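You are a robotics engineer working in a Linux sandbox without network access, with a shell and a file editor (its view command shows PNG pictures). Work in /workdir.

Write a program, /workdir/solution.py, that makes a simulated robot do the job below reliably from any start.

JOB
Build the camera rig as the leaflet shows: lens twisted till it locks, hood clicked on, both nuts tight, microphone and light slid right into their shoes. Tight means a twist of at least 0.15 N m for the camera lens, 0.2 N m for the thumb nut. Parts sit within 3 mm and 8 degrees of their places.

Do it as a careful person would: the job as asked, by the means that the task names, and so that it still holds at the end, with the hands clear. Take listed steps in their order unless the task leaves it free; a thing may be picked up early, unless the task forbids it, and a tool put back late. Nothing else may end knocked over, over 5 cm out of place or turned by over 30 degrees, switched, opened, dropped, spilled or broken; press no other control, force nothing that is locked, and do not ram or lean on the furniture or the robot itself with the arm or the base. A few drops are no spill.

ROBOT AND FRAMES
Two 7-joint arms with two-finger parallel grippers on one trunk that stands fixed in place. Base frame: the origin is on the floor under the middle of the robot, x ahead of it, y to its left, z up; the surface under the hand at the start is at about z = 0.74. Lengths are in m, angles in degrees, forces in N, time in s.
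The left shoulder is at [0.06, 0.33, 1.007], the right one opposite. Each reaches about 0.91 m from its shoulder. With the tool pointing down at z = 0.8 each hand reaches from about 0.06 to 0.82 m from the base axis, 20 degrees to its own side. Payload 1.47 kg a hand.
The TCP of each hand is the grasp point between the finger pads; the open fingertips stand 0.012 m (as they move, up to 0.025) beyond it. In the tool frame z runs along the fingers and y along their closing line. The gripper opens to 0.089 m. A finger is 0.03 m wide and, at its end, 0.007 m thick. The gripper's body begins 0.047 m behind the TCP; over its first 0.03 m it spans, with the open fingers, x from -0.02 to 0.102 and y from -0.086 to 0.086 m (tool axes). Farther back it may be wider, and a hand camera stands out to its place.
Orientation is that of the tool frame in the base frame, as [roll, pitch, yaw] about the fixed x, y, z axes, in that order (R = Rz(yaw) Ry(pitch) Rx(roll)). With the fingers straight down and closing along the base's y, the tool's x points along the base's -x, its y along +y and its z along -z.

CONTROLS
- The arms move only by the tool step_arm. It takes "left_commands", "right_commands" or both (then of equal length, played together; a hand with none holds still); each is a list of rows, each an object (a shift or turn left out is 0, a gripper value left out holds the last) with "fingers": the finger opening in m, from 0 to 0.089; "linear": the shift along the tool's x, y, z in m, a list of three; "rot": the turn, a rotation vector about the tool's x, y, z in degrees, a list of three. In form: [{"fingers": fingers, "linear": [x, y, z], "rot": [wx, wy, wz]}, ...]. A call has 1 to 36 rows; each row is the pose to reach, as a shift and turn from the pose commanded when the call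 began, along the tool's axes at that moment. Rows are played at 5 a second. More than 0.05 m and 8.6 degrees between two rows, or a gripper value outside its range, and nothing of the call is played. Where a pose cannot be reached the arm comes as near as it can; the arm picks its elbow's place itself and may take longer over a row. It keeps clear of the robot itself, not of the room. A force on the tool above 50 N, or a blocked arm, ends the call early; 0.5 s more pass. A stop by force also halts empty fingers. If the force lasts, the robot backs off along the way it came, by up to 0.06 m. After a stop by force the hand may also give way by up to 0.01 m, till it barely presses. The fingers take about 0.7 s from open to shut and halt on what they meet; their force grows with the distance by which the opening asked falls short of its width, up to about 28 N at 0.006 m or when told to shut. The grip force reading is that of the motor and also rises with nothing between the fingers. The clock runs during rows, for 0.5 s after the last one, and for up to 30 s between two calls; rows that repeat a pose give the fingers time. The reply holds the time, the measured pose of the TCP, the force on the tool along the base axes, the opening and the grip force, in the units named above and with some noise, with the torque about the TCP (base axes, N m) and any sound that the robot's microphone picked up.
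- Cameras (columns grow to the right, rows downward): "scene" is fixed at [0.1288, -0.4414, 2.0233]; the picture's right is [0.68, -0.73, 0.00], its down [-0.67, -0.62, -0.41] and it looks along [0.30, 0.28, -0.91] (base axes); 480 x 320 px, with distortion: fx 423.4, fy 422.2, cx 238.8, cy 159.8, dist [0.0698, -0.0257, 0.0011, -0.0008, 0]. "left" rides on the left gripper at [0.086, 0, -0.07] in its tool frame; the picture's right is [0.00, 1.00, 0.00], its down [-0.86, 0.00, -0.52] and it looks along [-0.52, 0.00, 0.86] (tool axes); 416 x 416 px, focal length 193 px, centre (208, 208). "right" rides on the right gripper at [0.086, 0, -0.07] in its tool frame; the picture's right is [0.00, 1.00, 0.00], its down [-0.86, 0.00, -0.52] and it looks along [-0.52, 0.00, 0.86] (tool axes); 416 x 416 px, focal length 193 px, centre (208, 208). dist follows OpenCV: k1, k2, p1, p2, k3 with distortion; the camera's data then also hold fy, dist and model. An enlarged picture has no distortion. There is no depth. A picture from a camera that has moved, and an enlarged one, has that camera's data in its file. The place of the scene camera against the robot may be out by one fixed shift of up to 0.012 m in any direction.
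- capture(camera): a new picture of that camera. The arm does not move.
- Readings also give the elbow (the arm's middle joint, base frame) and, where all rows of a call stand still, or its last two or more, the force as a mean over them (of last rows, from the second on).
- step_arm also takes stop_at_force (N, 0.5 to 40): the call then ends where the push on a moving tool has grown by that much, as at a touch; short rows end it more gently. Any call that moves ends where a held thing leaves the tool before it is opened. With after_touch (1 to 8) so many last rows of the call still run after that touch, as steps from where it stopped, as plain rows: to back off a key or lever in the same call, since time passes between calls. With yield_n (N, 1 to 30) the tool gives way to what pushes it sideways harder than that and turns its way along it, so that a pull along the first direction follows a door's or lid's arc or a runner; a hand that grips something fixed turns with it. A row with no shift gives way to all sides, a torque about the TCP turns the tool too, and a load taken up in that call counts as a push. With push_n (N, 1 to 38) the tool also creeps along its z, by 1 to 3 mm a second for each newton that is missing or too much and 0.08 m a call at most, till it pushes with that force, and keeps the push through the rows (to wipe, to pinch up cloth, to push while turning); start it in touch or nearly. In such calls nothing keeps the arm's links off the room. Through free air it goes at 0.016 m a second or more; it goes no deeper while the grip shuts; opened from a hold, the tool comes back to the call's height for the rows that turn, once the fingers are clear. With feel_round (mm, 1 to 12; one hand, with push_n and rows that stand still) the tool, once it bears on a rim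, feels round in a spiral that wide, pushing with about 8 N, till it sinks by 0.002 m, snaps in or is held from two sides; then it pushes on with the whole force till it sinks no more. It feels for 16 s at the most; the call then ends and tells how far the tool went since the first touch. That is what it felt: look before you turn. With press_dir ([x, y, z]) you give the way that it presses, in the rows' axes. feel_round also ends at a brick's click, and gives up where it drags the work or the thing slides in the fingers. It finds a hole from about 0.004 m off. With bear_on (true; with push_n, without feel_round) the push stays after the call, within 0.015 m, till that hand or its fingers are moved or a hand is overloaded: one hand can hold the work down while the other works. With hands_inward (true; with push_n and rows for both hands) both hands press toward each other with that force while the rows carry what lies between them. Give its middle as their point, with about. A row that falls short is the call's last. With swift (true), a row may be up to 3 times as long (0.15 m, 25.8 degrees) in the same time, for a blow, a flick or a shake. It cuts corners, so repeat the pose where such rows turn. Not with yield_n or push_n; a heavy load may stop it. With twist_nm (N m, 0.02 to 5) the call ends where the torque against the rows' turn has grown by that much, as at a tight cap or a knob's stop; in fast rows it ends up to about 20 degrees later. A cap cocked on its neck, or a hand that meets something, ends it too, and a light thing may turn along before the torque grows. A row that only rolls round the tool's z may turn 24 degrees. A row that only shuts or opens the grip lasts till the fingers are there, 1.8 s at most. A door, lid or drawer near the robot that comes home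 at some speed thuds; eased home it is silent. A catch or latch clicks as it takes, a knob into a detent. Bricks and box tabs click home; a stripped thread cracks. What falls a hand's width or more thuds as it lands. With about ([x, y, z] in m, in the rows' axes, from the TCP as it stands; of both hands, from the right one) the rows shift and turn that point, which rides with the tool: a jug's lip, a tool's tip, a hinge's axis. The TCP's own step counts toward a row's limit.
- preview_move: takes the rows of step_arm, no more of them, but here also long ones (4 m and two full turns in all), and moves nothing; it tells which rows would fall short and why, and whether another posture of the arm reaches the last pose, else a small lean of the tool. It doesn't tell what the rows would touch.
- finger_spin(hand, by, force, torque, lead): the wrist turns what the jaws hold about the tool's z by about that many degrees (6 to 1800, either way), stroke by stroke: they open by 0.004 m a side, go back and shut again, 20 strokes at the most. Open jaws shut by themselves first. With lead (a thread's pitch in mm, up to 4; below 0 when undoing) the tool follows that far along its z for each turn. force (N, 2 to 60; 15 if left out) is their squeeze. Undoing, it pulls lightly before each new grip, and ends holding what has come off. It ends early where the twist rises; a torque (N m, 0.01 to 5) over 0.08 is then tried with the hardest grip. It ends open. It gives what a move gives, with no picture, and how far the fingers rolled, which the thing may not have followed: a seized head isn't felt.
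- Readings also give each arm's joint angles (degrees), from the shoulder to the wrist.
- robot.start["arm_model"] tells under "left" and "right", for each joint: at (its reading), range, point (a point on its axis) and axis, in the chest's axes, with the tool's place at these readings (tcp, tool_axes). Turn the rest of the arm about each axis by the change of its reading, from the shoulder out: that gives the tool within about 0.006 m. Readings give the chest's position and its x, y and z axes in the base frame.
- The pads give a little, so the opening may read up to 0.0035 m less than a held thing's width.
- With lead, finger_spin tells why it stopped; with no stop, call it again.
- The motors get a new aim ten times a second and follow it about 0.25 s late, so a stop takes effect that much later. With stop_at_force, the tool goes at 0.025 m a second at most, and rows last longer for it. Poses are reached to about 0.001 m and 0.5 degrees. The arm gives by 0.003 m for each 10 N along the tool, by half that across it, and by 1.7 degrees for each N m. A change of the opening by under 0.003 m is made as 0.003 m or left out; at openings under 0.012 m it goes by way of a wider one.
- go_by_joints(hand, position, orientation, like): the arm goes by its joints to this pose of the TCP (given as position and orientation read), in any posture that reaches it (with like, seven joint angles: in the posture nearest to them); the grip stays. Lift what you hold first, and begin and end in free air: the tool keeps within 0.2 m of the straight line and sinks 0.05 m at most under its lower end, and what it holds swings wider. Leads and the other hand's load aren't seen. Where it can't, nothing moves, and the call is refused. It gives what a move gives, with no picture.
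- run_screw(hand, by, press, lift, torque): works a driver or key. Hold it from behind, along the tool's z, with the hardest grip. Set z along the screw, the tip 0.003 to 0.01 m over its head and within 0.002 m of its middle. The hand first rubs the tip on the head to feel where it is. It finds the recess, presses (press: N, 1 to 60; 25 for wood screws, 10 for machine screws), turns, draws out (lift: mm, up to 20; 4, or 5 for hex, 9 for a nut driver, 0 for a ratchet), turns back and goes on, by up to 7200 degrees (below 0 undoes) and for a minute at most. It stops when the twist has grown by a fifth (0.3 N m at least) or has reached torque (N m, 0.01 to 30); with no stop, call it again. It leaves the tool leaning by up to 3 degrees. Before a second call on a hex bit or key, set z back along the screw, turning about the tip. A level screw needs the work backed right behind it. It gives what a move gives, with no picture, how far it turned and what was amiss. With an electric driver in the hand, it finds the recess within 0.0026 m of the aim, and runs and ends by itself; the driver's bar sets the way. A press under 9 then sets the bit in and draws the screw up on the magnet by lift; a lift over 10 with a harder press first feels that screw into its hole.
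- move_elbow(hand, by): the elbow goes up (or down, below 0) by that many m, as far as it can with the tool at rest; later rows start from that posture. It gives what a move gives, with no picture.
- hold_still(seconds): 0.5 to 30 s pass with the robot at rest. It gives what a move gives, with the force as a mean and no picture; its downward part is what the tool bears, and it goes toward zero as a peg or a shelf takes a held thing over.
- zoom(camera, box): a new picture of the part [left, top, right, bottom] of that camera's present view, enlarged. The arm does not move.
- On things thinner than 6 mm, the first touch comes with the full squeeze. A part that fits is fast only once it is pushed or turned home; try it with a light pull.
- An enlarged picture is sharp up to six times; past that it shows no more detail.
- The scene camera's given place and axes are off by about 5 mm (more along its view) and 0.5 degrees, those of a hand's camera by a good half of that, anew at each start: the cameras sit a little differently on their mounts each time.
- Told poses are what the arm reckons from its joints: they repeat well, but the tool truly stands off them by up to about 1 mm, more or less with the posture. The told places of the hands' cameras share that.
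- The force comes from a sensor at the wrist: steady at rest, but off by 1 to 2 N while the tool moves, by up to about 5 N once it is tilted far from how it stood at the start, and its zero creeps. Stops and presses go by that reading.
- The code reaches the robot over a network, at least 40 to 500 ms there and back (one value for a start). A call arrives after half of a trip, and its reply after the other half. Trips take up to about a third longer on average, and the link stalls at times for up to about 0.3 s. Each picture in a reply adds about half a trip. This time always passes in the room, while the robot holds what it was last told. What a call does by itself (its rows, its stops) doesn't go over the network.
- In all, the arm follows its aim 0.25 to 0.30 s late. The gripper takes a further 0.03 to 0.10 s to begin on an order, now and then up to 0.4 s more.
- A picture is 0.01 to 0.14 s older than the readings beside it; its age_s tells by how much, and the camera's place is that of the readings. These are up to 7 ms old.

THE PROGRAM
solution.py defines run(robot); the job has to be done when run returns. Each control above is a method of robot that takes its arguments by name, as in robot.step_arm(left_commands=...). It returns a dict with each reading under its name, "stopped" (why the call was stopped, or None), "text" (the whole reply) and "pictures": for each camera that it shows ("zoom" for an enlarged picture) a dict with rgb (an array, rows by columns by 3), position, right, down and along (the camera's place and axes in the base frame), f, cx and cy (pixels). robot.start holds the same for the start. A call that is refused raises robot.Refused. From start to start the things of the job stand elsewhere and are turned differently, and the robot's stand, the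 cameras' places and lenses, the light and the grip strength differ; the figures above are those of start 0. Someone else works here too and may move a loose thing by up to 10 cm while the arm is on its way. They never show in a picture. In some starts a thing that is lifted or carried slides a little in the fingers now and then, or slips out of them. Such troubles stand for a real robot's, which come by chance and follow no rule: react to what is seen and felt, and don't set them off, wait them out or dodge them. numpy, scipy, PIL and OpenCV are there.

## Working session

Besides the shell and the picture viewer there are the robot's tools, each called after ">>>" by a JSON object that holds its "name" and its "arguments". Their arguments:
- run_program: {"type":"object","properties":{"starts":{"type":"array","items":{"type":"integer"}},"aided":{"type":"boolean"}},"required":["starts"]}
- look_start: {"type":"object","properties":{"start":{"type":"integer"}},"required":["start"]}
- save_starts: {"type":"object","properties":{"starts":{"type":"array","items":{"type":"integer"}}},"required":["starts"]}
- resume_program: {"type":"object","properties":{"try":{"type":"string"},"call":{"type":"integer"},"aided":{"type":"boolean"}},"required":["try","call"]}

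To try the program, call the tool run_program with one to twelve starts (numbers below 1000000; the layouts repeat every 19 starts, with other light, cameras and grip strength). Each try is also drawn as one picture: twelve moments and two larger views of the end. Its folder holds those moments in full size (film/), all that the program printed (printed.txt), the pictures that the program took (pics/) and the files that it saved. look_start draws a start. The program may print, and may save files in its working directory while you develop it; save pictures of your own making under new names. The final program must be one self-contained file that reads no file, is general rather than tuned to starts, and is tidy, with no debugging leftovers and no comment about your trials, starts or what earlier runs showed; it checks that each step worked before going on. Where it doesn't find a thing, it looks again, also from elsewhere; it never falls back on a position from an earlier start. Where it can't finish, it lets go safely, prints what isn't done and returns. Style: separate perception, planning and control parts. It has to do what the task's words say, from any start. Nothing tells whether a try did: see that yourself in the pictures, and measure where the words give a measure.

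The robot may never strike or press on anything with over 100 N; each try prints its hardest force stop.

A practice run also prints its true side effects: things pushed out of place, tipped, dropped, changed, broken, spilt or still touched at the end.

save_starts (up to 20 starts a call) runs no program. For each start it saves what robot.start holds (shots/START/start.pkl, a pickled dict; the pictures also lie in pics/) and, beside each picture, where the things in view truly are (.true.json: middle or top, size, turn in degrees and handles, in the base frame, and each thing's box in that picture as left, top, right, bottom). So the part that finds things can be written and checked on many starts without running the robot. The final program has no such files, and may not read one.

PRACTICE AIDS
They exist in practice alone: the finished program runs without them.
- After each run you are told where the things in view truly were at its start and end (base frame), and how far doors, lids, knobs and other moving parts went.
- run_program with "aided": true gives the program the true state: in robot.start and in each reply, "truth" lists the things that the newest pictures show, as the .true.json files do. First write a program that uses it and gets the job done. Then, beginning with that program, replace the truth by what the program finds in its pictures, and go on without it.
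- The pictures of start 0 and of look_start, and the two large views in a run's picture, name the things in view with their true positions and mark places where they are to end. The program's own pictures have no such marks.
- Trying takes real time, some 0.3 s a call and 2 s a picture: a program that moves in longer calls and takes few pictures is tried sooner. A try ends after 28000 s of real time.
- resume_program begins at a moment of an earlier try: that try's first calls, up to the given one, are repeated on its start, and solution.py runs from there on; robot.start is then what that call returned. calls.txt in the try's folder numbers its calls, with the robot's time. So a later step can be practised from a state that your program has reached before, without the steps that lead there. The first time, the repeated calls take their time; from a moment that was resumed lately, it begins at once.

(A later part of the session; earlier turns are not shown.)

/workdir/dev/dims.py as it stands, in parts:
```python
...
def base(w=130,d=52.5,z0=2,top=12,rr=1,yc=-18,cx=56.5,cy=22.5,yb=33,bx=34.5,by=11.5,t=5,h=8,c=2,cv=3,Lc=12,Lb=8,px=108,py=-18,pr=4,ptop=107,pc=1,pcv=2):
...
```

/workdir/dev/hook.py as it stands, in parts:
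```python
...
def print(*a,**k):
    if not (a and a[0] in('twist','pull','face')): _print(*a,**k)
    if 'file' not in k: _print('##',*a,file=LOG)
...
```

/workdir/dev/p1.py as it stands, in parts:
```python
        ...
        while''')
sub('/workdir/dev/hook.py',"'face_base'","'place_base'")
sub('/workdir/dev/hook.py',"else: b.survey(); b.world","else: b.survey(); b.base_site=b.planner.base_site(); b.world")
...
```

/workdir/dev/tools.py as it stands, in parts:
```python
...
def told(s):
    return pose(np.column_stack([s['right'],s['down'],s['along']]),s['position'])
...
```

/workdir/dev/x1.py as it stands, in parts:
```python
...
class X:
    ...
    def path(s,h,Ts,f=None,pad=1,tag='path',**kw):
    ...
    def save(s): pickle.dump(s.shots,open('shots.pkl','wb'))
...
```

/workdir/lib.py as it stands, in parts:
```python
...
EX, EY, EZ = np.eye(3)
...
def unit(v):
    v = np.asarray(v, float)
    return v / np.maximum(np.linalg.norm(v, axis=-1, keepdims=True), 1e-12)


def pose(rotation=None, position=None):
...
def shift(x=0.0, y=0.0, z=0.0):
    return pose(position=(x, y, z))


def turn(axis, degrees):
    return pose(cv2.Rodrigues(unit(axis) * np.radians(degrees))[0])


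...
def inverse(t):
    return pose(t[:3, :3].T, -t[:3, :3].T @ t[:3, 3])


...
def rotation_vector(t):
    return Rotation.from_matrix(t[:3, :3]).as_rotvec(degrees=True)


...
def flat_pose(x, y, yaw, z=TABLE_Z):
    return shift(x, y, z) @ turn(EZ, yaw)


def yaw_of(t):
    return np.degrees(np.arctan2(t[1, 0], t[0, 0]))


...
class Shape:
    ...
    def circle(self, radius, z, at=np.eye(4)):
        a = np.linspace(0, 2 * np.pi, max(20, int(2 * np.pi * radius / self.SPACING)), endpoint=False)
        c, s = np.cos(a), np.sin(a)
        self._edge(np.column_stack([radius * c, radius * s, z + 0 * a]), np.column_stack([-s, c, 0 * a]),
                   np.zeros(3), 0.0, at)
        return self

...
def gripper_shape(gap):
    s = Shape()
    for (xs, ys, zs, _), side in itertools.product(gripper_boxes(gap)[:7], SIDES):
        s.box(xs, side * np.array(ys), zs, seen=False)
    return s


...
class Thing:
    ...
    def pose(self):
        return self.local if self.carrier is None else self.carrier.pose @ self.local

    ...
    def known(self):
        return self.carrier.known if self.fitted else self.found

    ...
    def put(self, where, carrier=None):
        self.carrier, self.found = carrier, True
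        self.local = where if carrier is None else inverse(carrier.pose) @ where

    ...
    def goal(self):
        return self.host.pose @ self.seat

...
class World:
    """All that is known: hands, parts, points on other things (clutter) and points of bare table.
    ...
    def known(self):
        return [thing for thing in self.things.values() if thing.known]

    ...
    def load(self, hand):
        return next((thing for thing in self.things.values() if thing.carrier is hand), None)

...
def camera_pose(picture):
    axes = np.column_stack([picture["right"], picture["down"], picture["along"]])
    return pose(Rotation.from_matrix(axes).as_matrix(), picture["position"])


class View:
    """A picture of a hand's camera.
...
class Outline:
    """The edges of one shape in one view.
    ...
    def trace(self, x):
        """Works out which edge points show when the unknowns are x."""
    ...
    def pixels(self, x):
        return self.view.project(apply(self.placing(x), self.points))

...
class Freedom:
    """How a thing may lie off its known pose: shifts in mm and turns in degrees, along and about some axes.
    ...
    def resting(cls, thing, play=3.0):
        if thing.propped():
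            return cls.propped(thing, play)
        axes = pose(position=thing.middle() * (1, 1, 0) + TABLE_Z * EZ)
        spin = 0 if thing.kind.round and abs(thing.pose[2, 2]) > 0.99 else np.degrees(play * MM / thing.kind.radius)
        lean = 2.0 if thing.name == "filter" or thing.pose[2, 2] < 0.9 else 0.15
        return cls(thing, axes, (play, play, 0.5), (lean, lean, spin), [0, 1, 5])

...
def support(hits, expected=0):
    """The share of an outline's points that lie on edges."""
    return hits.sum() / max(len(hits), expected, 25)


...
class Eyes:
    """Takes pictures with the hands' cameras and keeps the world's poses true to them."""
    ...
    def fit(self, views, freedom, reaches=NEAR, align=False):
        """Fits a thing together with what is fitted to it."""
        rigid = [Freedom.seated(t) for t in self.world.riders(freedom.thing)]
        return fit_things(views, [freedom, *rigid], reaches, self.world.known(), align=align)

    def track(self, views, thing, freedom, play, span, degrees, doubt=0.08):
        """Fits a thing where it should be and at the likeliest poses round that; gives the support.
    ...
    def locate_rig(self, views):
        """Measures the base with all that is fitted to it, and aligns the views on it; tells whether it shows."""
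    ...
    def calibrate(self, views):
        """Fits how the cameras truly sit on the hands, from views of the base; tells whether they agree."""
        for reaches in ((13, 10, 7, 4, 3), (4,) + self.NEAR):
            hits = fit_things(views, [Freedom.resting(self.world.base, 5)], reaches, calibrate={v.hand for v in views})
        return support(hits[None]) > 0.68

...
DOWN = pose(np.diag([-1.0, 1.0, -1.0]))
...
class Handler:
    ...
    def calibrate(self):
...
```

View /workdir/runs/059_start213/film.png

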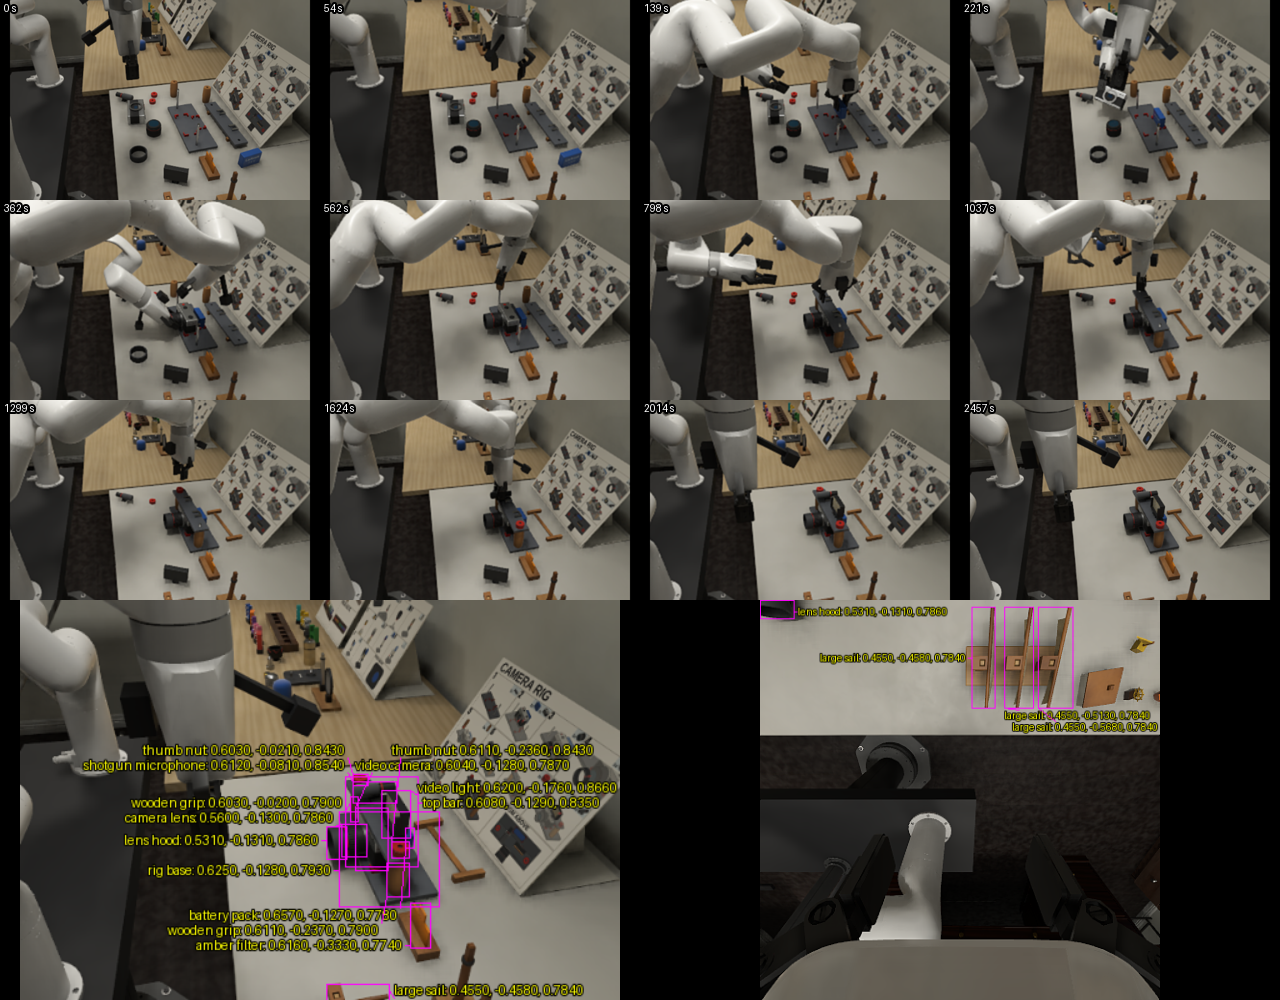

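```bash
cd /workdir; cat dev/mo.py; cat > /tmp/m.py <<'EOF'
import sys
from PIL import Image
import glob
run=sys.argv[1]; idx=sys.argv[2:]
ims=[Image.open(glob.glob(f'/workdir/runs/{run}/pics/{int(i):03d}_*.png')[0]).convert('RGB').resize((416,416)) for i in idx]
n=min(len(ims),3); m=(len(ims)+n-1)//n
M=Image.new('RGB',(416*n,416*m))
for k,i in enumerate(ims): M.paste(i,(416*(k%n),416*(k//n)))
M.save('/workdir/pics/m.png')
EOF
python3 /tmp/m.py 059_start213 639 640 651 652 656 658 662 664 666; cat src/32_fit.py
```

```text
import sys,glob,cv2,numpy as np
# montage: run prefix, then call numbers or patterns
d=sorted(glob.glob('/workdir/runs/%s*'%sys.argv[1]))[0]
fs=[]
for p in sys.argv[2:]:
    f=sorted(glob.glob(d+'/ov/%s*'%p)) if not p.startswith(('film','pics')) else sorted(glob.glob(d+'/'+p+'*.png'))
    fs+=f[-1:]
ims=[]
for f in fs:
    im=cv2.imread(f); s=480/im.shape[0]; im=cv2.resize(im,None,fx=s,fy=s,interpolation=cv2.INTER_AREA)
    cv2.putText(im,f.split('/')[-1][:-4],(4,14),0,0.45,(0,255,255),1); ims.append(im)
rows=[];cur=[]
for im in ims:
    if sum(i.shape[1] for i in cur)+im.shape[1]>1450 and cur: rows.append(cur);cur=[]
    cur.append(im)
rows.append(cur)
W=max(sum(i.shape[1] for i in r) for r in rows)
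out=np.vstack([np.pad(np.hstack(r),((0,0),(0,W-sum(i.shape[1] for i in r)),(0,0))) for r in rows])
cv2.imwrite('/workdir/pics/m.png',out)


class Freedom:
    """How a thing may lie off its known pose: shifts in mm and turns in degrees, along and about some axes.

    plane names the two shifts and the turn in which it may also have gone far.
    """

    def __init__(self, thing, axes, shifts, turns, plane=None):
        self.thing, self.axes, self.plane = thing, axes, plane
        self.spread = np.concatenate([np.multiply(shifts, MM), np.radians(turns)])

    @classmethod
    def resting(cls, thing, play=3.0):
        if thing.propped():
            return cls.propped(thing, play)
        axes = pose(position=thing.middle() * (1, 1, 0) + TABLE_Z * EZ)
        spin = 0 if thing.kind.round and abs(thing.pose[2, 2]) > 0.99 else np.degrees(play * MM / thing.kind.radius)
        lean = 2.0 if thing.name == "filter" or thing.pose[2, 2] < 0.9 else 0.15
        return cls(thing, axes, (play, play, 0.5), (lean, lean, spin), [0, 1, 5])

    @classmethod
    def propped(cls, thing, play):
        return cls(thing, pose(position=thing.middle()), [play] * 3, [play] * 3, [0, 1, 5])

    @classmethod
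    def seated(cls, thing, play=0.0):
        return cls(thing, thing.pose, [play] * 3, (play, play, 0 if thing.kind.round else play),
                   [0, np.abs(thing.entry).argmax(), 5])

    @classmethod
    def held(cls, thing, play=1.5):
        axes = thing.carrier.pose @ shift(z=0.01)
        return cls(thing, axes, (play, 0.5, play), (0.4 * play, 1.6 * play, 0.4 * play), [0, 2, 4])

    @classmethod
    def askew(cls, thing, play):
        return cls(thing, thing.carrier.pose, [play / 2] * 3, [play] * 3, [0, 2, 5])

    def moves(self, span, degrees):
        """A grid of moves in the plane, up to a span in mm and an angle; also each one's grid indices."""
        count = int(min(np.radians(degrees) * self.thing.kind.radius / (2 * MM), 10)) if self.spread[self.plane[2]] else 0
        grid = np.mgrid[-(span // 2):span // 2 + 1, -(span // 2):span // 2 + 1, -count:count + 1].reshape(3, -1).T
        vectors = np.zeros((len(grid), 6))
        vectors[:, self.plane] = grid * (2 * MM, 2 * MM, np.radians(degrees) / max(count, 1))
        moves = np.tile(np.eye(4), (len(grid), 1, 1))
        moves[:, :3, :3], moves[:, :3, 3] = Rotation.from_rotvec(vectors[:, 3:]).as_matrix(), vectors[:, :3]
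        return self.axes @ moves @ inverse(self.axes), grid


def outline_of(view, thing, covers, placing, unknowns=None):
    others = view.grippers + [(t.shape, t.pose) for t in covers if t is not thing]
    return Outline(view, thing.shape, placing, unknowns, [(shape, inverse(view.camera) @ at) for shape, at in others])


def likely_moves(views, things, covers, moves, grid, count):
    """Of a grid of moves, the few that lay the things' outlines best on the views' edges."""
    scores = np.zeros(len(moves))
    for view, thing in itertools.product(views, things):
        outline = outline_of(view, thing, covers, lambda _: inverse(view.camera) @ thing.pose)
        outline.trace(None)
        if len(outline.points):
            stride = len(outline.points) // 150 + 1
            seen = inverse(view.camera) @ moves @ thing.pose
            pixels = view.project(outline.points[::stride] @ seen[:, :3, :3].transpose(0, 2, 1) + seen[:, None, :3, 3])
            scores += stride * view.edge_strength(pixels, outline.normals[::stride], np.median(outline.scale) * MM).sum(1)
    chosen = []
    for _ in range(count):
        chosen.append(moves[scores.argmax()])
        scores[np.abs(grid - grid[scores.argmax()]).max(1) < 2] = -np.inf
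    return np.array(chosen)


def support(hits, expected=0):
    """The share of an outline's points that lie on edges."""
    return hits.sum() / max(len(hits), expected, 25)


def likeness(views, thing, covers):
    """How well the views show a thing's paints where they should be, from 0 to 1."""
    shape, matches = thing.shape, []
    inside = thing.kind.cloud + 2 * MM * unit(thing.kind.middle - thing.kind.cloud)
    for view in views:
        eye, points = view.camera[:3, 3], apply(thing.pose, inside)
        crossings = shape.crossings(inside, apply(inverse(thing.pose), eye))
        points += crossings.max(1, keepdims=True) * (eye - points)
        pixels = view.project(apply(inverse(view.camera), points))
        shown = view.holds(pixels) & crossings.any(1)
        for other, at in view.grippers + [(t.shape, t.pose) for t in covers if t is not thing]:
            shown &= ~other.hides(apply(inverse(at), points), apply(inverse(at), eye), MM)
        paints = np.array([LAYERS.index(p) for p in shape.paints])[crossings.argmax(1)]
        matches.append(view.paints[(paints[shown], *pixels[shown, ::-1].round().astype(int).T)])
    return support(np.concatenate(matches))


def fit_things(views, freedoms, reaches, covers=(), calibrate=(), align=False):
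    """Moves the things till their edges lie on those of the views; a thing takes along what is fitted to it.

    Each view but the first may be off by its arm's own error, which align corrects for good. The cameras
    of the hands named under calibrate are fitted, too. Gives how well each point of an outline lies on an
    edge, for each thing and (under None) for all of them.
    """
    spreads = {f.thing: f.spread for f in freedoms}
    spreads.update({view: view.doubt * np.repeat((MM, 0.002), 3) for view in views[1:]})
    spreads.update({hand: [2.5 * MM] * 3 + [0.006] * 3 for hand in calibrate})
    spreads = {key: spread for key, spread in spreads.items() if np.any(spread)}
    slots = {key: slice(6 * k, 6 * k + 6) for k, key in enumerate(spreads)}
    axes = {f.thing: (f.axes, inverse(f.axes)) for f in freedoms if f.thing in slots}

    def wobble(key, x):
        return small_motion(x[slots[key]]) if key in slots else np.eye(4)

    def motion(thing, x):
        own = axes[thing][0] @ wobble(thing, x) @ axes[thing][1] if thing in axes else np.eye(4)
        return motion(thing.carrier, x) @ own if thing.fitted else own

    def outline(view, thing):
        camera, at, keys = view.camera, thing.pose, [view, view.hand, thing]
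        while keys[-1].fitted:
            keys.append(keys[-1].carrier)
        return outline_of(view, thing, covers,
                          lambda x: inverse(camera @ wobble(view.hand, x) @ wobble(view, x)) @ motion(thing, x) @ at,
                          np.concatenate([np.r_[slots[key]] for key in keys if key in slots]))

    outlines = {f.thing: [outline(view, f.thing) for view in views] for f in freedoms}
    outlines[None] = sum(outlines.values(), [])
    x = fit_edges(outlines[None], np.concatenate(list(spreads.values())), reaches)
    poses = {thing: motion(thing, x) @ thing.pose for thing in axes}
    for thing in sorted(poses, key=Thing.depth):
        thing.put(poses[thing], thing.carrier)
    for hand in calibrate:
        hand.flaw = hand.flaw @ wobble(hand, x)
    for view in views[1:] if align else ():
        view.error, view.doubt = view.error @ wobble(view, x), 0.05
    return {thing: np.concatenate([o.hits for o in group]) for thing, group in outlines.items()}
```

View /workdir/pics/m.png

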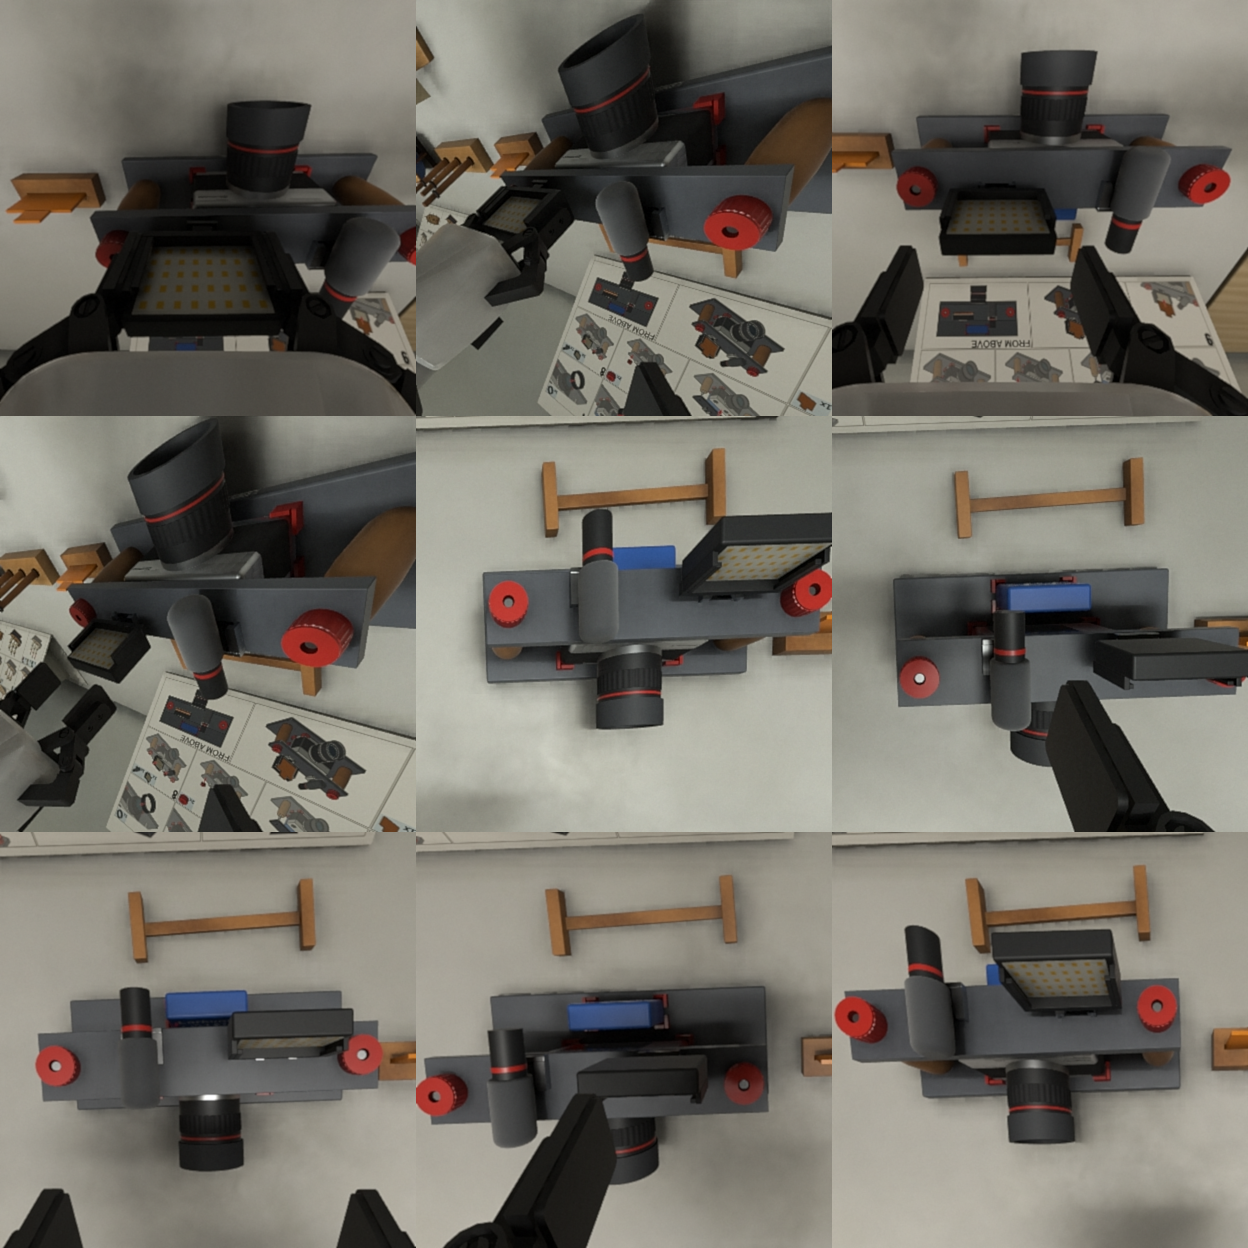

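```bash
cd /workdir; cat runs/059_start213/pics/651_zoom.json; echo; cat runs/059_start213/pics/000_left.json; echo; sed -n 27,50p runs/059_start213/calls.txt | tr '\n' '|'; ls runs/059_start213/pics | grep png | head -30 | tr '\n' ' '; ls shots | head -50 | tr '\n' ' '; cat dev/se.py; cat src/60_arms.py | sed -n 1,70p
```

```text
{"position": [0.5357, -0.1799, 0.9995], "right": [-0.0283, 0.9995, 0.0077], "down": [0.8622, 0.0206, 0.5062], "along": [0.5058, 0.0211, -0.8624], "f": 233.4, "cx": 164.5, "cy": 206.8, "age_s": 0.022}
{"position": [0.2945, 0.096, 1.1575], "right": [-0.0012, 1.0, -0.0038], "down": [0.8564, 0.003, 0.5162], "along": [0.5162, -0.0027, -0.8564], "f": 193.0, "cx": 208.0, "cy": 208.0, "age_s": 0.042}
27 39.0 s go_by_joints|28 39.5 s zoom|29 42.7 s go_by_joints|30 43.4 s zoom|31 46.4 s go_by_joints|32 47.1 s zoom|33 54.4 s go_by_joints|34 54.9 s zoom|35 57.8 s go_by_joints|36 58.2 s zoom|37 61.4 s go_by_joints|38 64.4 s go_by_joints|39 64.8 s zoom|40 67.7 s go_by_joints|41 68.3 s zoom|42 71.3 s go_by_joints|43 71.8 s zoom|44 79.1 s go_by_joints|45 79.6 s zoom|46 82.6 s go_by_joints|47 83.1 s zoom|48 106.6 s go_by_joints|49 109.6 s go_by_joints|50 113.0 s step_arm|000_left.png 000_right.png 000_scene.png 004_left.png 006_left.png 008_left.png 011_left.png 013_left.png 015_left.png 019_right.png 021_right.png 024_right.png 026_right.png 029_right.png 031_right.png 034_zoom.png 036_zoom.png 039_zoom.png 042_zoom.png 044_zoom.png 048_zoom.png 051_zoom.png 053_zoom.png 056_zoom.png 058_zoom.png 064_zoom.png 066_zoom.png 071_zoom.png 077_zoom.png 078_zoom.png 0 1 10 11 12 13 14 15 16 17 18 2 3 4 5 6 7 8 9 from sr import *
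np.set_printoptions(precision=0)
M=[]; _v=Chart.verify
def v(self,*a):
    r=_v(self,*a); M.append('%.2f'%r[0]); return r
Chart.verify=v
def go(f):
    d,views=loads(f); t=W.things[d['thing']]; t.last_seen=t.middle(); t.width=0.003; t0=time.time(); M.clear()
    c=Chart(views,W.known()); E.search(c,[t],0.2)
    u=min(true_of(d,t.name)[-4:] or [dict(centre=[0,0,0],tilt=0)],key=lambda u:np.linalg.norm(u['centre']-t.middle()))
    print(f[14:-11].replace('/fit',''),t.name,*M,'err%s tilt %.0f/%s'%((t.middle()-u['centre'])*1000,angle_between(t.pose[:3,2],EZ),u.get('tilt')),'fitted'*t.fitted,'%.0fs'%(time.time()-t0),flush=True); return d,views,c,t
if __name__=='__main__':
    for a in sys.argv[1:]:
        for f in sorted(glob.glob('/workdir/runs/%s_search.pkl'%a.replace(':','*/fit/'))): go(f)


# ======================================================================================
# Control: the arms
# ======================================================================================

class Arms:
    """The robot's calls, in poses of the base frame; every reply updates the hands and counts the catches heard."""

    def __init__(self, robot, hands):
        self.robot, self.hands, self.catches = robot, hands, 0
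        self.read(robot.start)
        for hand in hands:
            hand.aim = hand.pose

    def read(self, reading):
        self.reading = reading
        for hand in self.hands:
            rotation = Rotation.from_euler("xyz", reading[hand.name + "_orientation"], degrees=True)
            hand.pose = pose(rotation.as_matrix(), reading[hand.name + "_position"])
            hand.joints = np.array(reading[hand.name + "_joint angles"], float)
            hand.gap = float(np.clip(reading[hand.name + "_finger_gap"], 0, 0.089))
            hand.force = np.array(reading.get(hand.name + "_mean force", reading[hand.name + "_force"]))
            hand.torque = np.array(reading[hand.name + "_ft_torque"])
        self.catches += any(line.startswith("heard") and ("snap" in line or "click" in line)
                            for line in reading["text"].split("\n"))

    def call(self, control, **arguments):
        try:
            self.read(getattr(self.robot, control)(**arguments))
        except self.robot.Refused as refusal:
            raise Refusal(f"{control} was refused: {refusal}") from refusal
        stopped = self.reading["stopped"]
        for words, meaning in (("passed its limit", "a hand ran into something"), ("left the tool", "it slipped")):
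            if words in (stopped or ""):
                for hand in self.hands:
                    hand.aim = hand.pose
                raise Trouble(meaning)
        return stopped

    @staticmethod
    def rows(hand, poses):
        return [{"linear": step[:3, 3].tolist(), "rot": rotation_vector(step).tolist()}
                for step in (inverse(hand.aim) @ p for p in poses)]

    def can_follow(self, hand, poses):
        """Whether the arm, from its present posture, reaches all along a way."""
        with contextlib.suppress(self.robot.Refused):
            reply = self.robot.preview_move(**{hand.name + "_commands": self.rows(hand, poses)})
            return "every row is in reach" in reply["text"]
        return False

    def play(self, hand, poses, fingers=None, **options):
        """Plays one row for each pose; gives why the call stopped, or None."""
        start, rows = hand.aim, self.rows(hand, poses)
        if fingers is not None:
            rows[0]["fingers"] = float(fingers)
        stopped = self.call("step_arm", **{hand.name + "_commands": rows}, **options)
        if stopped and "row's line" in stopped:
            line = [blend(a, b, s) for a, b in zip([start] + poses, poses) for s in np.linspace(0, 1, 9)]
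            hand.aim = min(line, key=lambda p: np.dot(difference(p, hand.pose), (1, MM)))
        elif stopped or "push_n" in options or "out of reach" in self.reading["text"]:
            hand.aim = hand.pose
        else:
            hand.aim = poses[-1]
        return stopped

    def follow(self, hand, poses, stride=0.025, sweep=6.0, fingers=None, **options):
        """Goes along straight lines through the poses, by so many metres and degrees a row at most."""
        rows = []
```

```bash
cd /workdir; cat > /tmp/b.py <<'EOF'
import glob,numpy as np
from PIL import Image
for d in sorted(glob.glob('/workdir/runs/05[29]_start*')):
    o=[]
    for h in ('left','right'):
        fs=sorted(glob.glob(d+'/pics/0[012]*_%s.png'%h))[1:]
        o.append(np.mean([np.percentile(np.asarray(Image.open(f).convert('L'))[:250],75) for f in fs]).round())
    print(d[-12:],o)
EOF
python3 /tmp/b.py; ls dev; sed -n 1,200p dev/hook.py | cut -c1-200 | head -120
```

```text
052_start200 [np.float64(164.0), np.float64(150.0)]
052_start201 [np.float64(145.0), np.float64(176.0)]
052_start202 [np.float64(168.0), np.float64(158.0)]
052_start203 [np.float64(170.0), np.float64(183.0)]
052_start204 [np.float64(149.0), np.float64(154.0)]
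052_start205 [np.float64(146.0), np.float64(156.0)]
052_start206 [np.float64(126.0), np.float64(174.0)]
052_start207 [np.float64(143.0), np.float64(151.0)]
059_start208 [np.float64(153.0), np.float64(162.0)]
059_start209 [np.float64(152.0), np.float64(168.0)]
059_start210 [np.float64(146.0), np.float64(151.0)]
059_start211 [np.float64(193.0), np.float64(154.0)]
059_start212 [np.float64(153.0), np.float64(184.0)]
059_start213 [np.float64(164.0), np.float64(155.0)]
059_start214 [np.float64(166.0), np.float64(183.0)]
059_start215 [np.float64(165.0), np.float64(165.0)]
059_start216 [np.float64(141.0), np.float64(161.0)]
059_start217 [np.float64(146.0), np.float64(163.0)]
059_start218 [np.float64(148.0), np.float64(149.0)]
059_start219 [np.float64(151.0), np.float64(153.0)]
ap.py
bad.pkl
bs.py
col.py
crop.py
d1.py
d2.py
dg.py
dims.py
dk.py
dl.sh
dr.py
ds.py
e1.py
e10.py
e2.py
e3.py
e4.py
e5.py
e6.py
e7.py
e8.py
e9.py
ex.py
eye0.pkl
fd.py
fd2.py
flip.py
hd.py
hook.py
lay.py
lg.sh
lib_old.py
mk.py
mo.py
ms.py
p1.py
p2.py
p3.py
p4.py
rf.py
sc.py
sc2.py
se.py
sh2.py
show.py
solution_048.py
solution_052.py
solution_059.py
sr.py
src_039
src_043
src_045
src_048
src_052
src_059
src_old
st.py
start0.py
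sub.py
sv.py
sv2.py
t.py
tb.py
tc.py
tc2.py
tf.py
tf2.py
tools.py
tp.py
ts.py
tt.py
ug.py
vb.py
x.pkl
x0.py
x1.py
x10.py
x11.py
x12.py
x2.py
x3.py
x4.py
x5.py
x6.py
x7.py
x8.py
x9.py
y1.py
y2.py
y3.py
y9.py
z1.py

# ---- development hook
import time, pickle, traceback, sys, os
np.set_printoptions(precision=2,suppress=True,linewidth=200)
NAMES={'rig base':'base','video camera':'camera','battery pack':'battery','top bar':'bar','wooden grip':'grip','shotgun microphone':'microphone','video light':'light','amber filter':'filter','camera l
LOG=open('log.txt','w',buffering=1)
def log(*a): print(*a,file=LOG)
_print=print
def print(*a,**k):
    if not (a and a[0] in('twist','pull','face')): _print(*a,**k)
    if 'file' not in k: _print('##',*a,file=LOG)
PV=1
class Spy:
    def __init__(s,r,n=0):
        s.r=r; s.n=n; s.start=r.start; s.Refused=r.Refused; s.truth={}; s.t=0; s.W=None; s.stale={}; s.cpu=time.process_time()
    def __getattr__(s,name):
        def f(**kw):
            cpu=time.process_time()-s.cpu
            try: L=getattr(s.r,name)(**kw)
            except s.Refused as e:
                log('   REFUSED',name,e); raise
            finally: s.cpu=time.process_time()
            if name=='preview_move':
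                log('       preview',L['text'][:150]); s.n+=PV; return L
            s.n+=1; s.last=L
            who=[f.name for f in traceback.extract_stack()[:-1] if f.name not in('call','play','follow','f','run','attempt','<module>','<listcomp>','<lambda>','wrapped','_run_code','_run_module_as_mai
            h=kw.get('hand') or kw.get('camera') or ('left' if 'left_commands' in kw else 'right' if 'right_commands' in kw else None)
            opt={k:v for k,v in kw.items() if k in('stop_at_force','push_n','feel_round','twist_nm','yield_n','by','torque','lead')}
            txt=''
            if 't' in L: s.t=L['t']
            for k in ([h] if h else ['left','right']):
                if k+'_position' in L:
                    txt+=' %s %s F%s g%.1f'%(k[0],np.array(L[k+'_position'])*1000,np.array(L.get(k+'_mean force',L[k+'_force'])),L[k+'_finger_gap']*1000)
            extra=[k[:260] for k in L['text'].split('\n') if ('out of reach' in k or not k.startswith(('left','right','chest','t:','stops so','picture','truth','stopped'))) and name not in('zoom','cap
            st=(L.get('stopped') or '').replace('the force on the tool ','').split('; the commanded')[0][:200]
            log('%d t%.0f%s %s %s'%(s.n,s.t,' cpu%.1f'%cpu if cpu>1 else '','>'.join(who),name if name!='step_arm' else ''),opt or '',txt,st,extra or '')
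            for t in L.get('truth') or []:
                k=NAMES.get(t['name'])
                if k and name in('zoom','capture'): s.truth.setdefault(s.n,[]).append((k,t))
            if s.W and name in('zoom','capture'):
                for t in s.W.known():
                    c=[(np.linalg.norm(np.array(u['centre'])-t.middle()),u) for k,u in s.truth.get(s.n,[]) if k==t.name.split()[-1]]
                    if c:
                        d,u=min(c,key=lambda c:c[0]); two=t.name.endswith(('nut','grip')) and len(c)<2 and d>0.105
                        if d>(0.0035 if isinstance(t.carrier,Hand) else 0.007) and not two and abs(d-s.stale.get(t.name,0))>0.002 and s.n>30:
                            s.stale[t.name]=d; log('       STALE',t.name,'in hand' if isinstance(t.carrier,Hand) else '',(t.middle()-u['centre'])*1000,'tilt',u.get('tilt'))
            return L
        return f
def truth_err(t):
    c=[(np.linalg.norm(np.array(u['centre'])-t.middle()),u) for k,u in SPY.truth.get(SPY.n,[]) if k==t.name.split()[-1]]
    if not c: return ''
    u=min(c,key=lambda c:c[0])[1]
    b=angle_between(t.pose[:3,2],EZ)
    return 'err%s'%((t.middle()-u['centre'])*1000).round(1)+(' TILT %.0f true %s'%(b,u.get('tilt')) if abs(b-u.get('tilt',b))>2.5 else '')
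SHOT=[0]
def overlay(views,things,tag):
    ims=[]
    for v in views[:3]:
        im=cv2.resize((255*(v.rgb/255.)**0.75).astype(np.uint8),None,fx=1.5,fy=1.5,interpolation=cv2.INTER_CUBIC)
        for k,t in enumerate(things):
            at=inverse(v.camera)@t.pose
            o=Outline(v,t.shape,lambda x:at,None,[(sh,inverse(v.camera)@w) for sh,w in v.grippers+[(u.shape,u.pose) for u in SPY.W.known() if u is not t]]); o.trace(0)
            for p in o.pixels(0): cv2.circle(im,tuple(int(a) for a in ((p+0.5)*1.5-0.5)*16),12,[(0,255,0),(255,0,255),(0,255,255),(255,255,0)][k%4],-1,cv2.LINE_AA,4)
        ims.append(im)
    os.makedirs('ov',exist_ok=True)
    cv2.imwrite('ov/%03d_%s.jpg'%(SPY.n,tag),np.hstack(ims)[...,::-1])
def watch(name):
    old=getattr(Eyes,name)
    def wrapped(self,views,*a,**k):
        W=SPY.W; thing=a[0] if a else W.base; before=thing.pose; os.makedirs('fit',exist_ok=True); self.sup=[]
        pickle.dump(dict(name=name,thing=thing.name,views=[(cv2.imencode('.png',v.rgb)[1],v.told,v.f,v.centre,v.hand.name) for v in views],
            hands=[(h.pose,h.gap,h.mount,h.flaw) for h in W.hands],things={n:(getattr(t.carrier,'name',None),t.local,t.found,t.width) for n,t in W.things.items()},truth=SPY.truth.get(SPY.n,[])),open('
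        r=old(self,views,*a,**k)
        d=difference(before,thing.pose)
        log('      ',name,thing.name,'moved %.1f mm %.1f deg'%(d[0]*1000,d[1]),self.sup,truth_err(thing),np.array(thing.misfit())*(1000,1000,1) if name=='locate_seated' else '')
        if name!='locate_rig' or not r:
            overlay(views,[t for t in W.known() if t.carrier or t in (thing,W.base)],name+'_'+thing.name.replace(' ','_'))
        return r
    setattr(Eyes,name,wrapped)
for n in ('locate','locate_held','locate_rig','locate_seated'): watch(n)
_t=Eyes.track
def trk(self,*a):
    r=_t(self,*a); self.sup.append(round(float(r),2)); return r
Eyes.track=trk; Eyes.sup=[]
_find=Chart.verify
def cf(self,thing,*a):
    r=_find(self,thing,*a); log('       find',thing.name,'%.2f'%r[0],None if r[1] is None else (r[1][:3,3]*1000,round(yaw_of(r[1])),round(r[1][2,2],1))); return r
Chart.verify=cf
_se=Eyes.search
def se(self,chart,things,*a):
    W=SPY.W
    if SPY.n>60:
        os.makedirs('fit',exist_ok=True)
        tru=[u for n in sorted(SPY.truth) if n>SPY.n-26 for u in SPY.truth[n]]
        pickle.dump(dict(name='search',thing=things[0].name if things else 'base',views=[(cv2.imencode('.png',v.rgb)[1],v.told,v.f,v.centre,v.hand.name) for v in chart.views],grippers=[[(at) for _,at 
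            hands=[(h.pose,h.gap,h.mount,h.flaw) for h in W.hands],things={n:(getattr(t.carrier,'name',None),t.local,t.found,t.width) for n,t in W.things.items()},truth=tru,clutter=W.clutter,bare=W.ba
        for t in things: log('       truly',t.name,[(u['centre'],u['yaw'],u.get('tilt')) for k,u in tru if k==t.name.split()[-1]][-2:])
    return _se(self,chart,things,*a)
Eyes.search=se
_rv=Eyes.review; _fit=Eyes.fit
def fit2(self,views,fr,*a,**k):
    r=_fit(self,views,fr,*a,**k)
    if sys._getframe(1).f_code.co_name=='review':
        t=fr.thing; h=r[None]; REV.append('%s %d %.2f%s'%(t.name,len(h),support(h),(np.array(t.misfit())*(1000,1000,1)).round(1) if t.fitted else ''))
    return r
REV=[]
def rv(self,views):
    REV.clear(); W=SPY.W; os.makedirs('fit',exist_ok=True)
    tru=[u for n in sorted(SPY.truth) if n>SPY.n-26 for u in SPY.truth[n]]
    pickle.dump(dict(name='review',thing=(W.lost()+[W.base])[0].name,views=[(cv2.imencode('.png',v.rgb)[1],v.told,v.f,v.centre,v.hand.name) for v in views],grippers=[[(at) for _,at in v.grippers] for 
        hands=[(h.pose,h.gap,h.mount,h.flaw) for h in W.hands],things={n:(getattr(t.carrier,'name',None),t.local,t.found,t.width) for n,t in W.things.items()},truth=tru,clutter=W.clutter,bare=W.bare),
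    a=set(W.lost()); _rv(self,views); log('       review','; '.join(REV))
    if set(W.lost())-a: print('review lost',[t.name for t in set(W.lost())-a])
Eyes.review=rv; Eyes.fit=fit2
_tr=Planner.transfer
def tr(self,thing,*a):
    r=_tr(self,thing,*a)
    if sys._getframe(1).f_code.co_name=='bring': log('       plan',thing.name,r and [(x.hand.name,'tilt %.0f'%angle_between(x.poses[-1][:3,2],-EZ),'tcp',x.grasp.tool[:3,3]*1000,'gap %.0f'%(x.gap*1000)
    return r
Planner.transfer=tr
```

```bash
cd /workdir; grep -h "locate_rig" runs/05[3-8]*/log.txt runs/04[4-9]*/log.txt 2>/dev/null | sed 's/.*\[\(0\.[0-9]*\)\].*/\1/' | sort | uniq -c | awk '{printf "%s:%s ",$2,$1}'; echo; cat > /tmp/r.py <<'EOF'
import sys,json,glob,time
sys.path.insert(0,'/workdir')
from lib import *
from PIL import Image
np.set_printoptions(precision=2,suppress=True,linewidth=200)
def pic(run,i):
    f=glob.glob(f'/workdir/runs/{run}/pics/{i:03d}_*.png') if isinstance(i,int) else [f'/workdir/runs/{run}/pics/{i}.png']
    d=json.load(open(f[0][:-3]+'json')); d['rgb']=np.asarray(Image.open(f[0]).convert('RGB')); return d
def setup(run):
    W=World(); E=Eyes.__new__(Eyes); E.world=W
    for h in W.hands:
        p=pic(run,'000_'+h.name)
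        cam=pose(np.column_stack([[0,1,0],unit([-0.857,0,-0.515]),unit([-0.515,0,0.857])]),(0.086,0,-0.07))
        h.mount=cam; h.tint=np.median(p['rgb'][-30:-5,130:-130],(0,1))+8; h.gap=0.088; h.pose=shift(0.33,0.42*h.side,1.1)@turn(EZ,180)@DOWN
    return W,E
def view(W,run,i,side,other=None):
    h=W.hands[side=='r']; p=pic(run,i); at=camera_pose(p)@inverse(h.mount)
    g=[(gripper_shape(0.08),at)]
    if other: g.append((gripper_shape(0.08),camera_pose(pic(run,other))@inverse(h.mount)))
    return View(p,h,g)
def over(views,W,name='m'):
    ims=[]
    for v in views:
        im=cv2.resize((255*(v.rgb/255.)**0.75).astype(np.uint8),None,fx=1.5,fy=1.5,interpolation=cv2.INTER_CUBIC)
        for k,t in enumerate(W.known()):
            at=inverse(v.camera)@t.pose
            o=Outline(v,t.shape,lambda x:at,None,[(sh,inverse(v.camera)@w) for sh,w in v.grippers+[(u.shape,u.pose) for u in W.known() if u is not t]]); o.trace(0)
            for p in o.pixels(0): cv2.circle(im,tuple(int(a) for a in ((p+0.5)*1.5-0.5)*16),12,[(0,255,0),(255,0,255),(0,255,255),(255,255,0)][k%4],-1,cv2.LINE_AA,4)
        ims.append(im)
    cv2.imwrite(f'/workdir/pics/{name}.png',np.hstack(ims)[...,::-1])
if __name__=='__main__':
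    run='059_start213'; W,E=setup(run)
    W.base.put(flat_pose(0.619,-0.126,-87))
    vs=[view(W,run,i,'r') for i in (34,36,39,42,44)]+[view(W,run,i,'l') for i in (48,51,53,56,58)]
    for v in vs: print(v.told[:3,3])
EOF
cp /tmp/r.py dev/rp.py; python3 dev/rp.py; grep -n "zoom\|capture" runs/059_start213/calls.txt | cut -d' ' -f1,4 | sed -n '1,30p;95,125p' | tr '\n' ' '
```

```text
0.42:1 0.53:1 0.54:1 0.56:1 0.58:4 0.59:1 0.6:1 0.61:3 0.62:3 0.63:2 0.64:4 0.65:6 0.66:7 0.67:6 0.68:5 0.69:5 0.7:9 0.71:24 0.72:19 0.73:37 0.74:44 0.75:62 0.76:66 0.77:87 0.78:90 0.79:111 0.8:147 0.81:156 0.82:129 0.83:140 0.84:110 0.85:97 0.86:58 0.87:34 0.88:23 0.89:13 0.9:7 0.91:3 
[ 0.5  -0.17  1.11]
[ 0.45 -0.05  1.07]
[ 0.38 -0.16  1.05]
[ 0.52 -0.21  1.07]
[ 0.54 -0.3   1.07]
[ 0.52 -0.05  1.11]
[ 0.43 -0.15  1.07]
[ 0.41 -0.02  1.05]
[0.5  0.03 1.05]
[0.6  0.06 1.07]
3:3 capture 5:5 capture 7:7 capture 9:9 capture 11:11 capture 13:13 capture 16:16 capture 18:18 capture 20:20 capture 22:22 capture 24:24 capture 26:26 capture 28:28 zoom 30:30 zoom 32:32 zoom 34:34 zoom 36:36 zoom 39:39 zoom 41:41 zoom 43:43 zoom 45:45 zoom 47:47 zoom 51:51 zoom 53:53 zoom 57:57 zoom 62:62 zoom 63:63 zoom 66:66 zoom 67:67 zoom 74:74 zoom 337:337 zoom 338:338 zoom 487:487 zoom 488:488 zoom 493:493 zoom 495:495 zoom 499:499 zoom 504:504 zoom 505:505 zoom 508:508 zoom 509:509 zoom 522:522 zoom 523:523 zoom 528:528 zoom 530:530 zoom 534:534 zoom 539:539 zoom 540:540 zoom 543:543 zoom 544:544 zoom 558:558 zoom 559:559 zoom 565:565 zoom 567:567 zoom 571:571 zoom 576:576 zoom 577:577 zoom 580:580 zoom 581:581 zoom 591:591 zoom 592:592 zoom 
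```

```bash
cd /workdir; cat > /tmp/r2.py <<'EOF'
import sys; sys.path.insert(0,'/workdir/dev')
from rp import *
run='059_start213'; W,E=setup(run)
W.base.put(flat_pose(0.619,-0.126,-87))
vs=[view(W,run,i,'r') for i in (34,36,39,42,44)]+[view(W,run,i,'l') for i in (48,51,53,56,58)]
print(E.calibrate(vs),W.base.pose[:3,3],yaw_of(W.base.pose))
W.base.put(flat_pose(0.625,-0.128,-88))
for n,t in W.things.items():
    if t.host and n not in('light','filter'): t.put(t.goal(),t.host)
for a,b in((617,618),(639,640),(651,652)):
    if a==651: t=W.things['light']; t.put(t.goal(),t.host)
    vs=[view(W,run,a,'r' if a>620 else 'l',b),view(W,run,b,'l' if a>620 else 'r',a)]
    print(a,[v.told[:3,3] for v in vs])
    W.base.put(flat_pose(0.625,-0.128,-88))
    h=E.fit(vs,Freedom.resting(W.base,1.5))
    print({getattr(k,'name','all'):(len(x),round(float(support(x)),2)) for k,x in h.items()})
    print(E.track(vs,W.base,Freedom.resting,1.5,12,5),W.base.pose[:3,3]*1000,yaw_of(W.base.pose))
    h=E.fit(vs,Freedom.resting(W.base,1.5),(5,3.5)+E.NEAR)
    print(support(h[None]),W.base.pose[:3,3]*1000,yaw_of(W.base.pose))
over(vs,W)
EOF
python3 /tmp/r2.py
```

```text
True [ 0.62 -0.13  0.74] -87.22797866272612
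617 [array([ 0.69, -0.08,  1.  ]), array([0.59, 0.16, 0.97])]
{'base': (537, 0.6), 'battery': (124, 0.78), 'camera': (30, 0.93), 'left grip': (88, 0.7), 'right grip': (25, 1.0), 'bar': (725, 0.61), 'left nut': (207, 0.73), 'right nut': (206, 0.74), 'lens': (254, 0.76), 'hood': (216, 0.92), 'microphone': (411, 0.73), 'all': (2823, 0.7)}
0.7084330734393811 [ 623.99 -128.66  737.64] -88.33399754415812
0.7204171410162865 [ 623.89 -128.69  737.54] -88.2773992332451
639 [array([ 0.51, -0.18,  0.94]), array([0.47, 0.04, 0.98])]
{'base': (364, 0.64), 'battery': (0, 0.0), 'camera': (247, 0.53), 'left grip': (99, 0.48), 'right grip': (84, 0.63), 'bar': (632, 0.5), 'left nut': (106, 0.81), 'right nut': (62, 0.32), 'lens': (296, 0.74), 'hood': (529, 0.53), 'microphone': (294, 0.61), 'all': (2713, 0.58)}
0.6002348572376015 [ 626.06 -127.71  737.93] -88.46024269250036
0.699549202896832 [ 623.66 -127.62  737.86] -88.3005991776113
651 [array([ 0.54, -0.18,  1.  ]), array([0.47, 0.04, 0.98])]
{'base': (368, 0.75), 'battery': (11, 0.2), 'camera': (258, 0.78), 'left grip': (79, 0.87), 'right grip': (56, 0.48), 'bar': (551, 0.73), 'left nut': (177, 0.9), 'right nut': (148, 0.74), 'lens': (299, 0.6), 'hood': (386, 0.47), 'microphone': (345, 0.79), 'light': (1062, 0.67), 'all': (3740, 0.69)}
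0.5137795135679407 [ 622.97 -127.63  737.41] -88.00314388249404
0.6986031620233174 [ 623.19 -127.61  737.52] -87.99165866549241
```

View /workdir/pics/m.png

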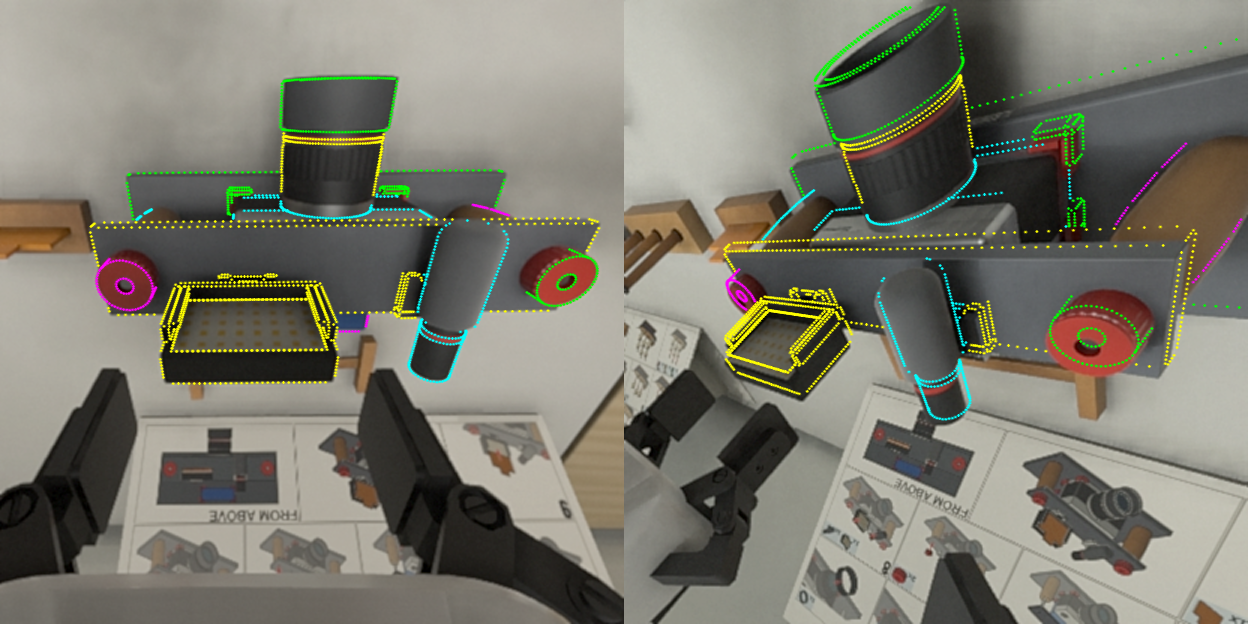

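```bash
cd /workdir; cat >> /tmp/r2.py <<'EOF'
def v6(t): return (t[:3,3]*1000).round(1),rotation_vector(t).round(2)
print([v6(h.flaw) for h in W.hands])
for a,b in((617,618),(639,640),(651,652)):
    vs=[view(W,run,a,'r' if a>620 else 'l',b),view(W,run,b,'l' if a>620 else 'r',a)]
    print(E.locate_rig(vs),v6(vs[1].error),W.base.pose[:3,3]*1000)
    for v in vs:
        v=view(W,run,a if v is vs[0] else b,v.hand.name[0]); W.base.put(flat_pose(0.625,-0.128,-88))
        print('   alone',v.hand.name,E.track([v],W.base,Freedom.resting,1.5,12,5),W.base.pose[:3,3]*1000,yaw_of(W.base.pose))
for i,s in((656,'l'),(658,'l'),(662,'r'),(664,'r'),(666,'r')):
        v=view(W,run,i,s); W.base.put(flat_pose(0.625,-0.128,-88))
        print('   alone',v.hand.name,E.track([v],W.base,Freedom.resting,1.5,12,5),W.base.pose[:3,3]*1000,yaw_of(W.base.pose))
EOF
python3 /tmp/r2.py | tail -16; for i in 640 652; do cat runs/059_start213/pics/${i}_zoom.json; echo; done
```

```text
0.6986031620233174 [ 623.19 -127.61  737.52] -87.99165866549241
[(array([ 0.7, -3. , -2. ]), array([ 0.02,  0.06, -0.04])), (array([-0.2, -1.8, -3. ]), array([0.18, 0.02, 0.02]))]
True (array([ 0.5, -4.5,  2.9]), array([-0.09,  0.25, -0.4 ])) [ 623.43 -128.91  736.87]
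   alone left 0.584608551349772 [ 623.33 -128.95  737.16] -87.96557710698174
   alone right 0.7014654182538037 [ 625.14 -126.47  741.32] -88.38743286667368
False (array([0., 0., 0.]), array([0., 0., 0.])) [ 625.14 -126.47  740.  ]
   alone right 0.5362490807188622 [ 622.78 -127.05  740.3 ] -87.8259580797016
   alone left 0.6055888144522718 [ 626.78 -128.12  740.29] -88.25577314181425
True (array([ 1.2, -1.9, -0.9]), array([ 0.38, -0.06, -0.33])) [ 623.27 -127.73  737.78]
   alone right 0.6938256881028192 [ 623.29 -127.68  737.59] -88.012373891484
   alone left 0.730769282172187 [ 626.83 -127.53  740.48] -87.76662176814733
   alone left 0.7550799784022336 [ 625.54 -127.5   739.52] -87.85509846258445
   alone left 0.7385411168964103 [ 625.67 -126.69  739.34] -87.92629592684686
   alone right 0.760601091902859 [ 624.24 -128.32  738.3 ] -88.01798862695638
   alone right 0.7070122600813765 [ 624.42 -128.12  738.1 ] -87.94038980622683
   alone right 0.7461817183284243 [ 624.27 -128.97  738.2 ] -88.01702814073053
{"position": [0.4714, 0.0351, 0.9827], "right": [0.4636, 0.61, -0.6426], "down": [0.5603, 0.36, 0.7459], "along": [0.6864, -0.7059, -0.175], "f": 284.7, "cx": 109.2, "cy": 306.8, "age_s": 0.031}
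{"position": [0.4714, 0.0351, 0.9827], "right": [0.4636, 0.6101, -0.6426], "down": [0.5603, 0.36, 0.746], "along": [0.6864, -0.7059, -0.175], "f": 299.6, "cx": 93.1, "cy": 310.4, "age_s": 0.052}
```

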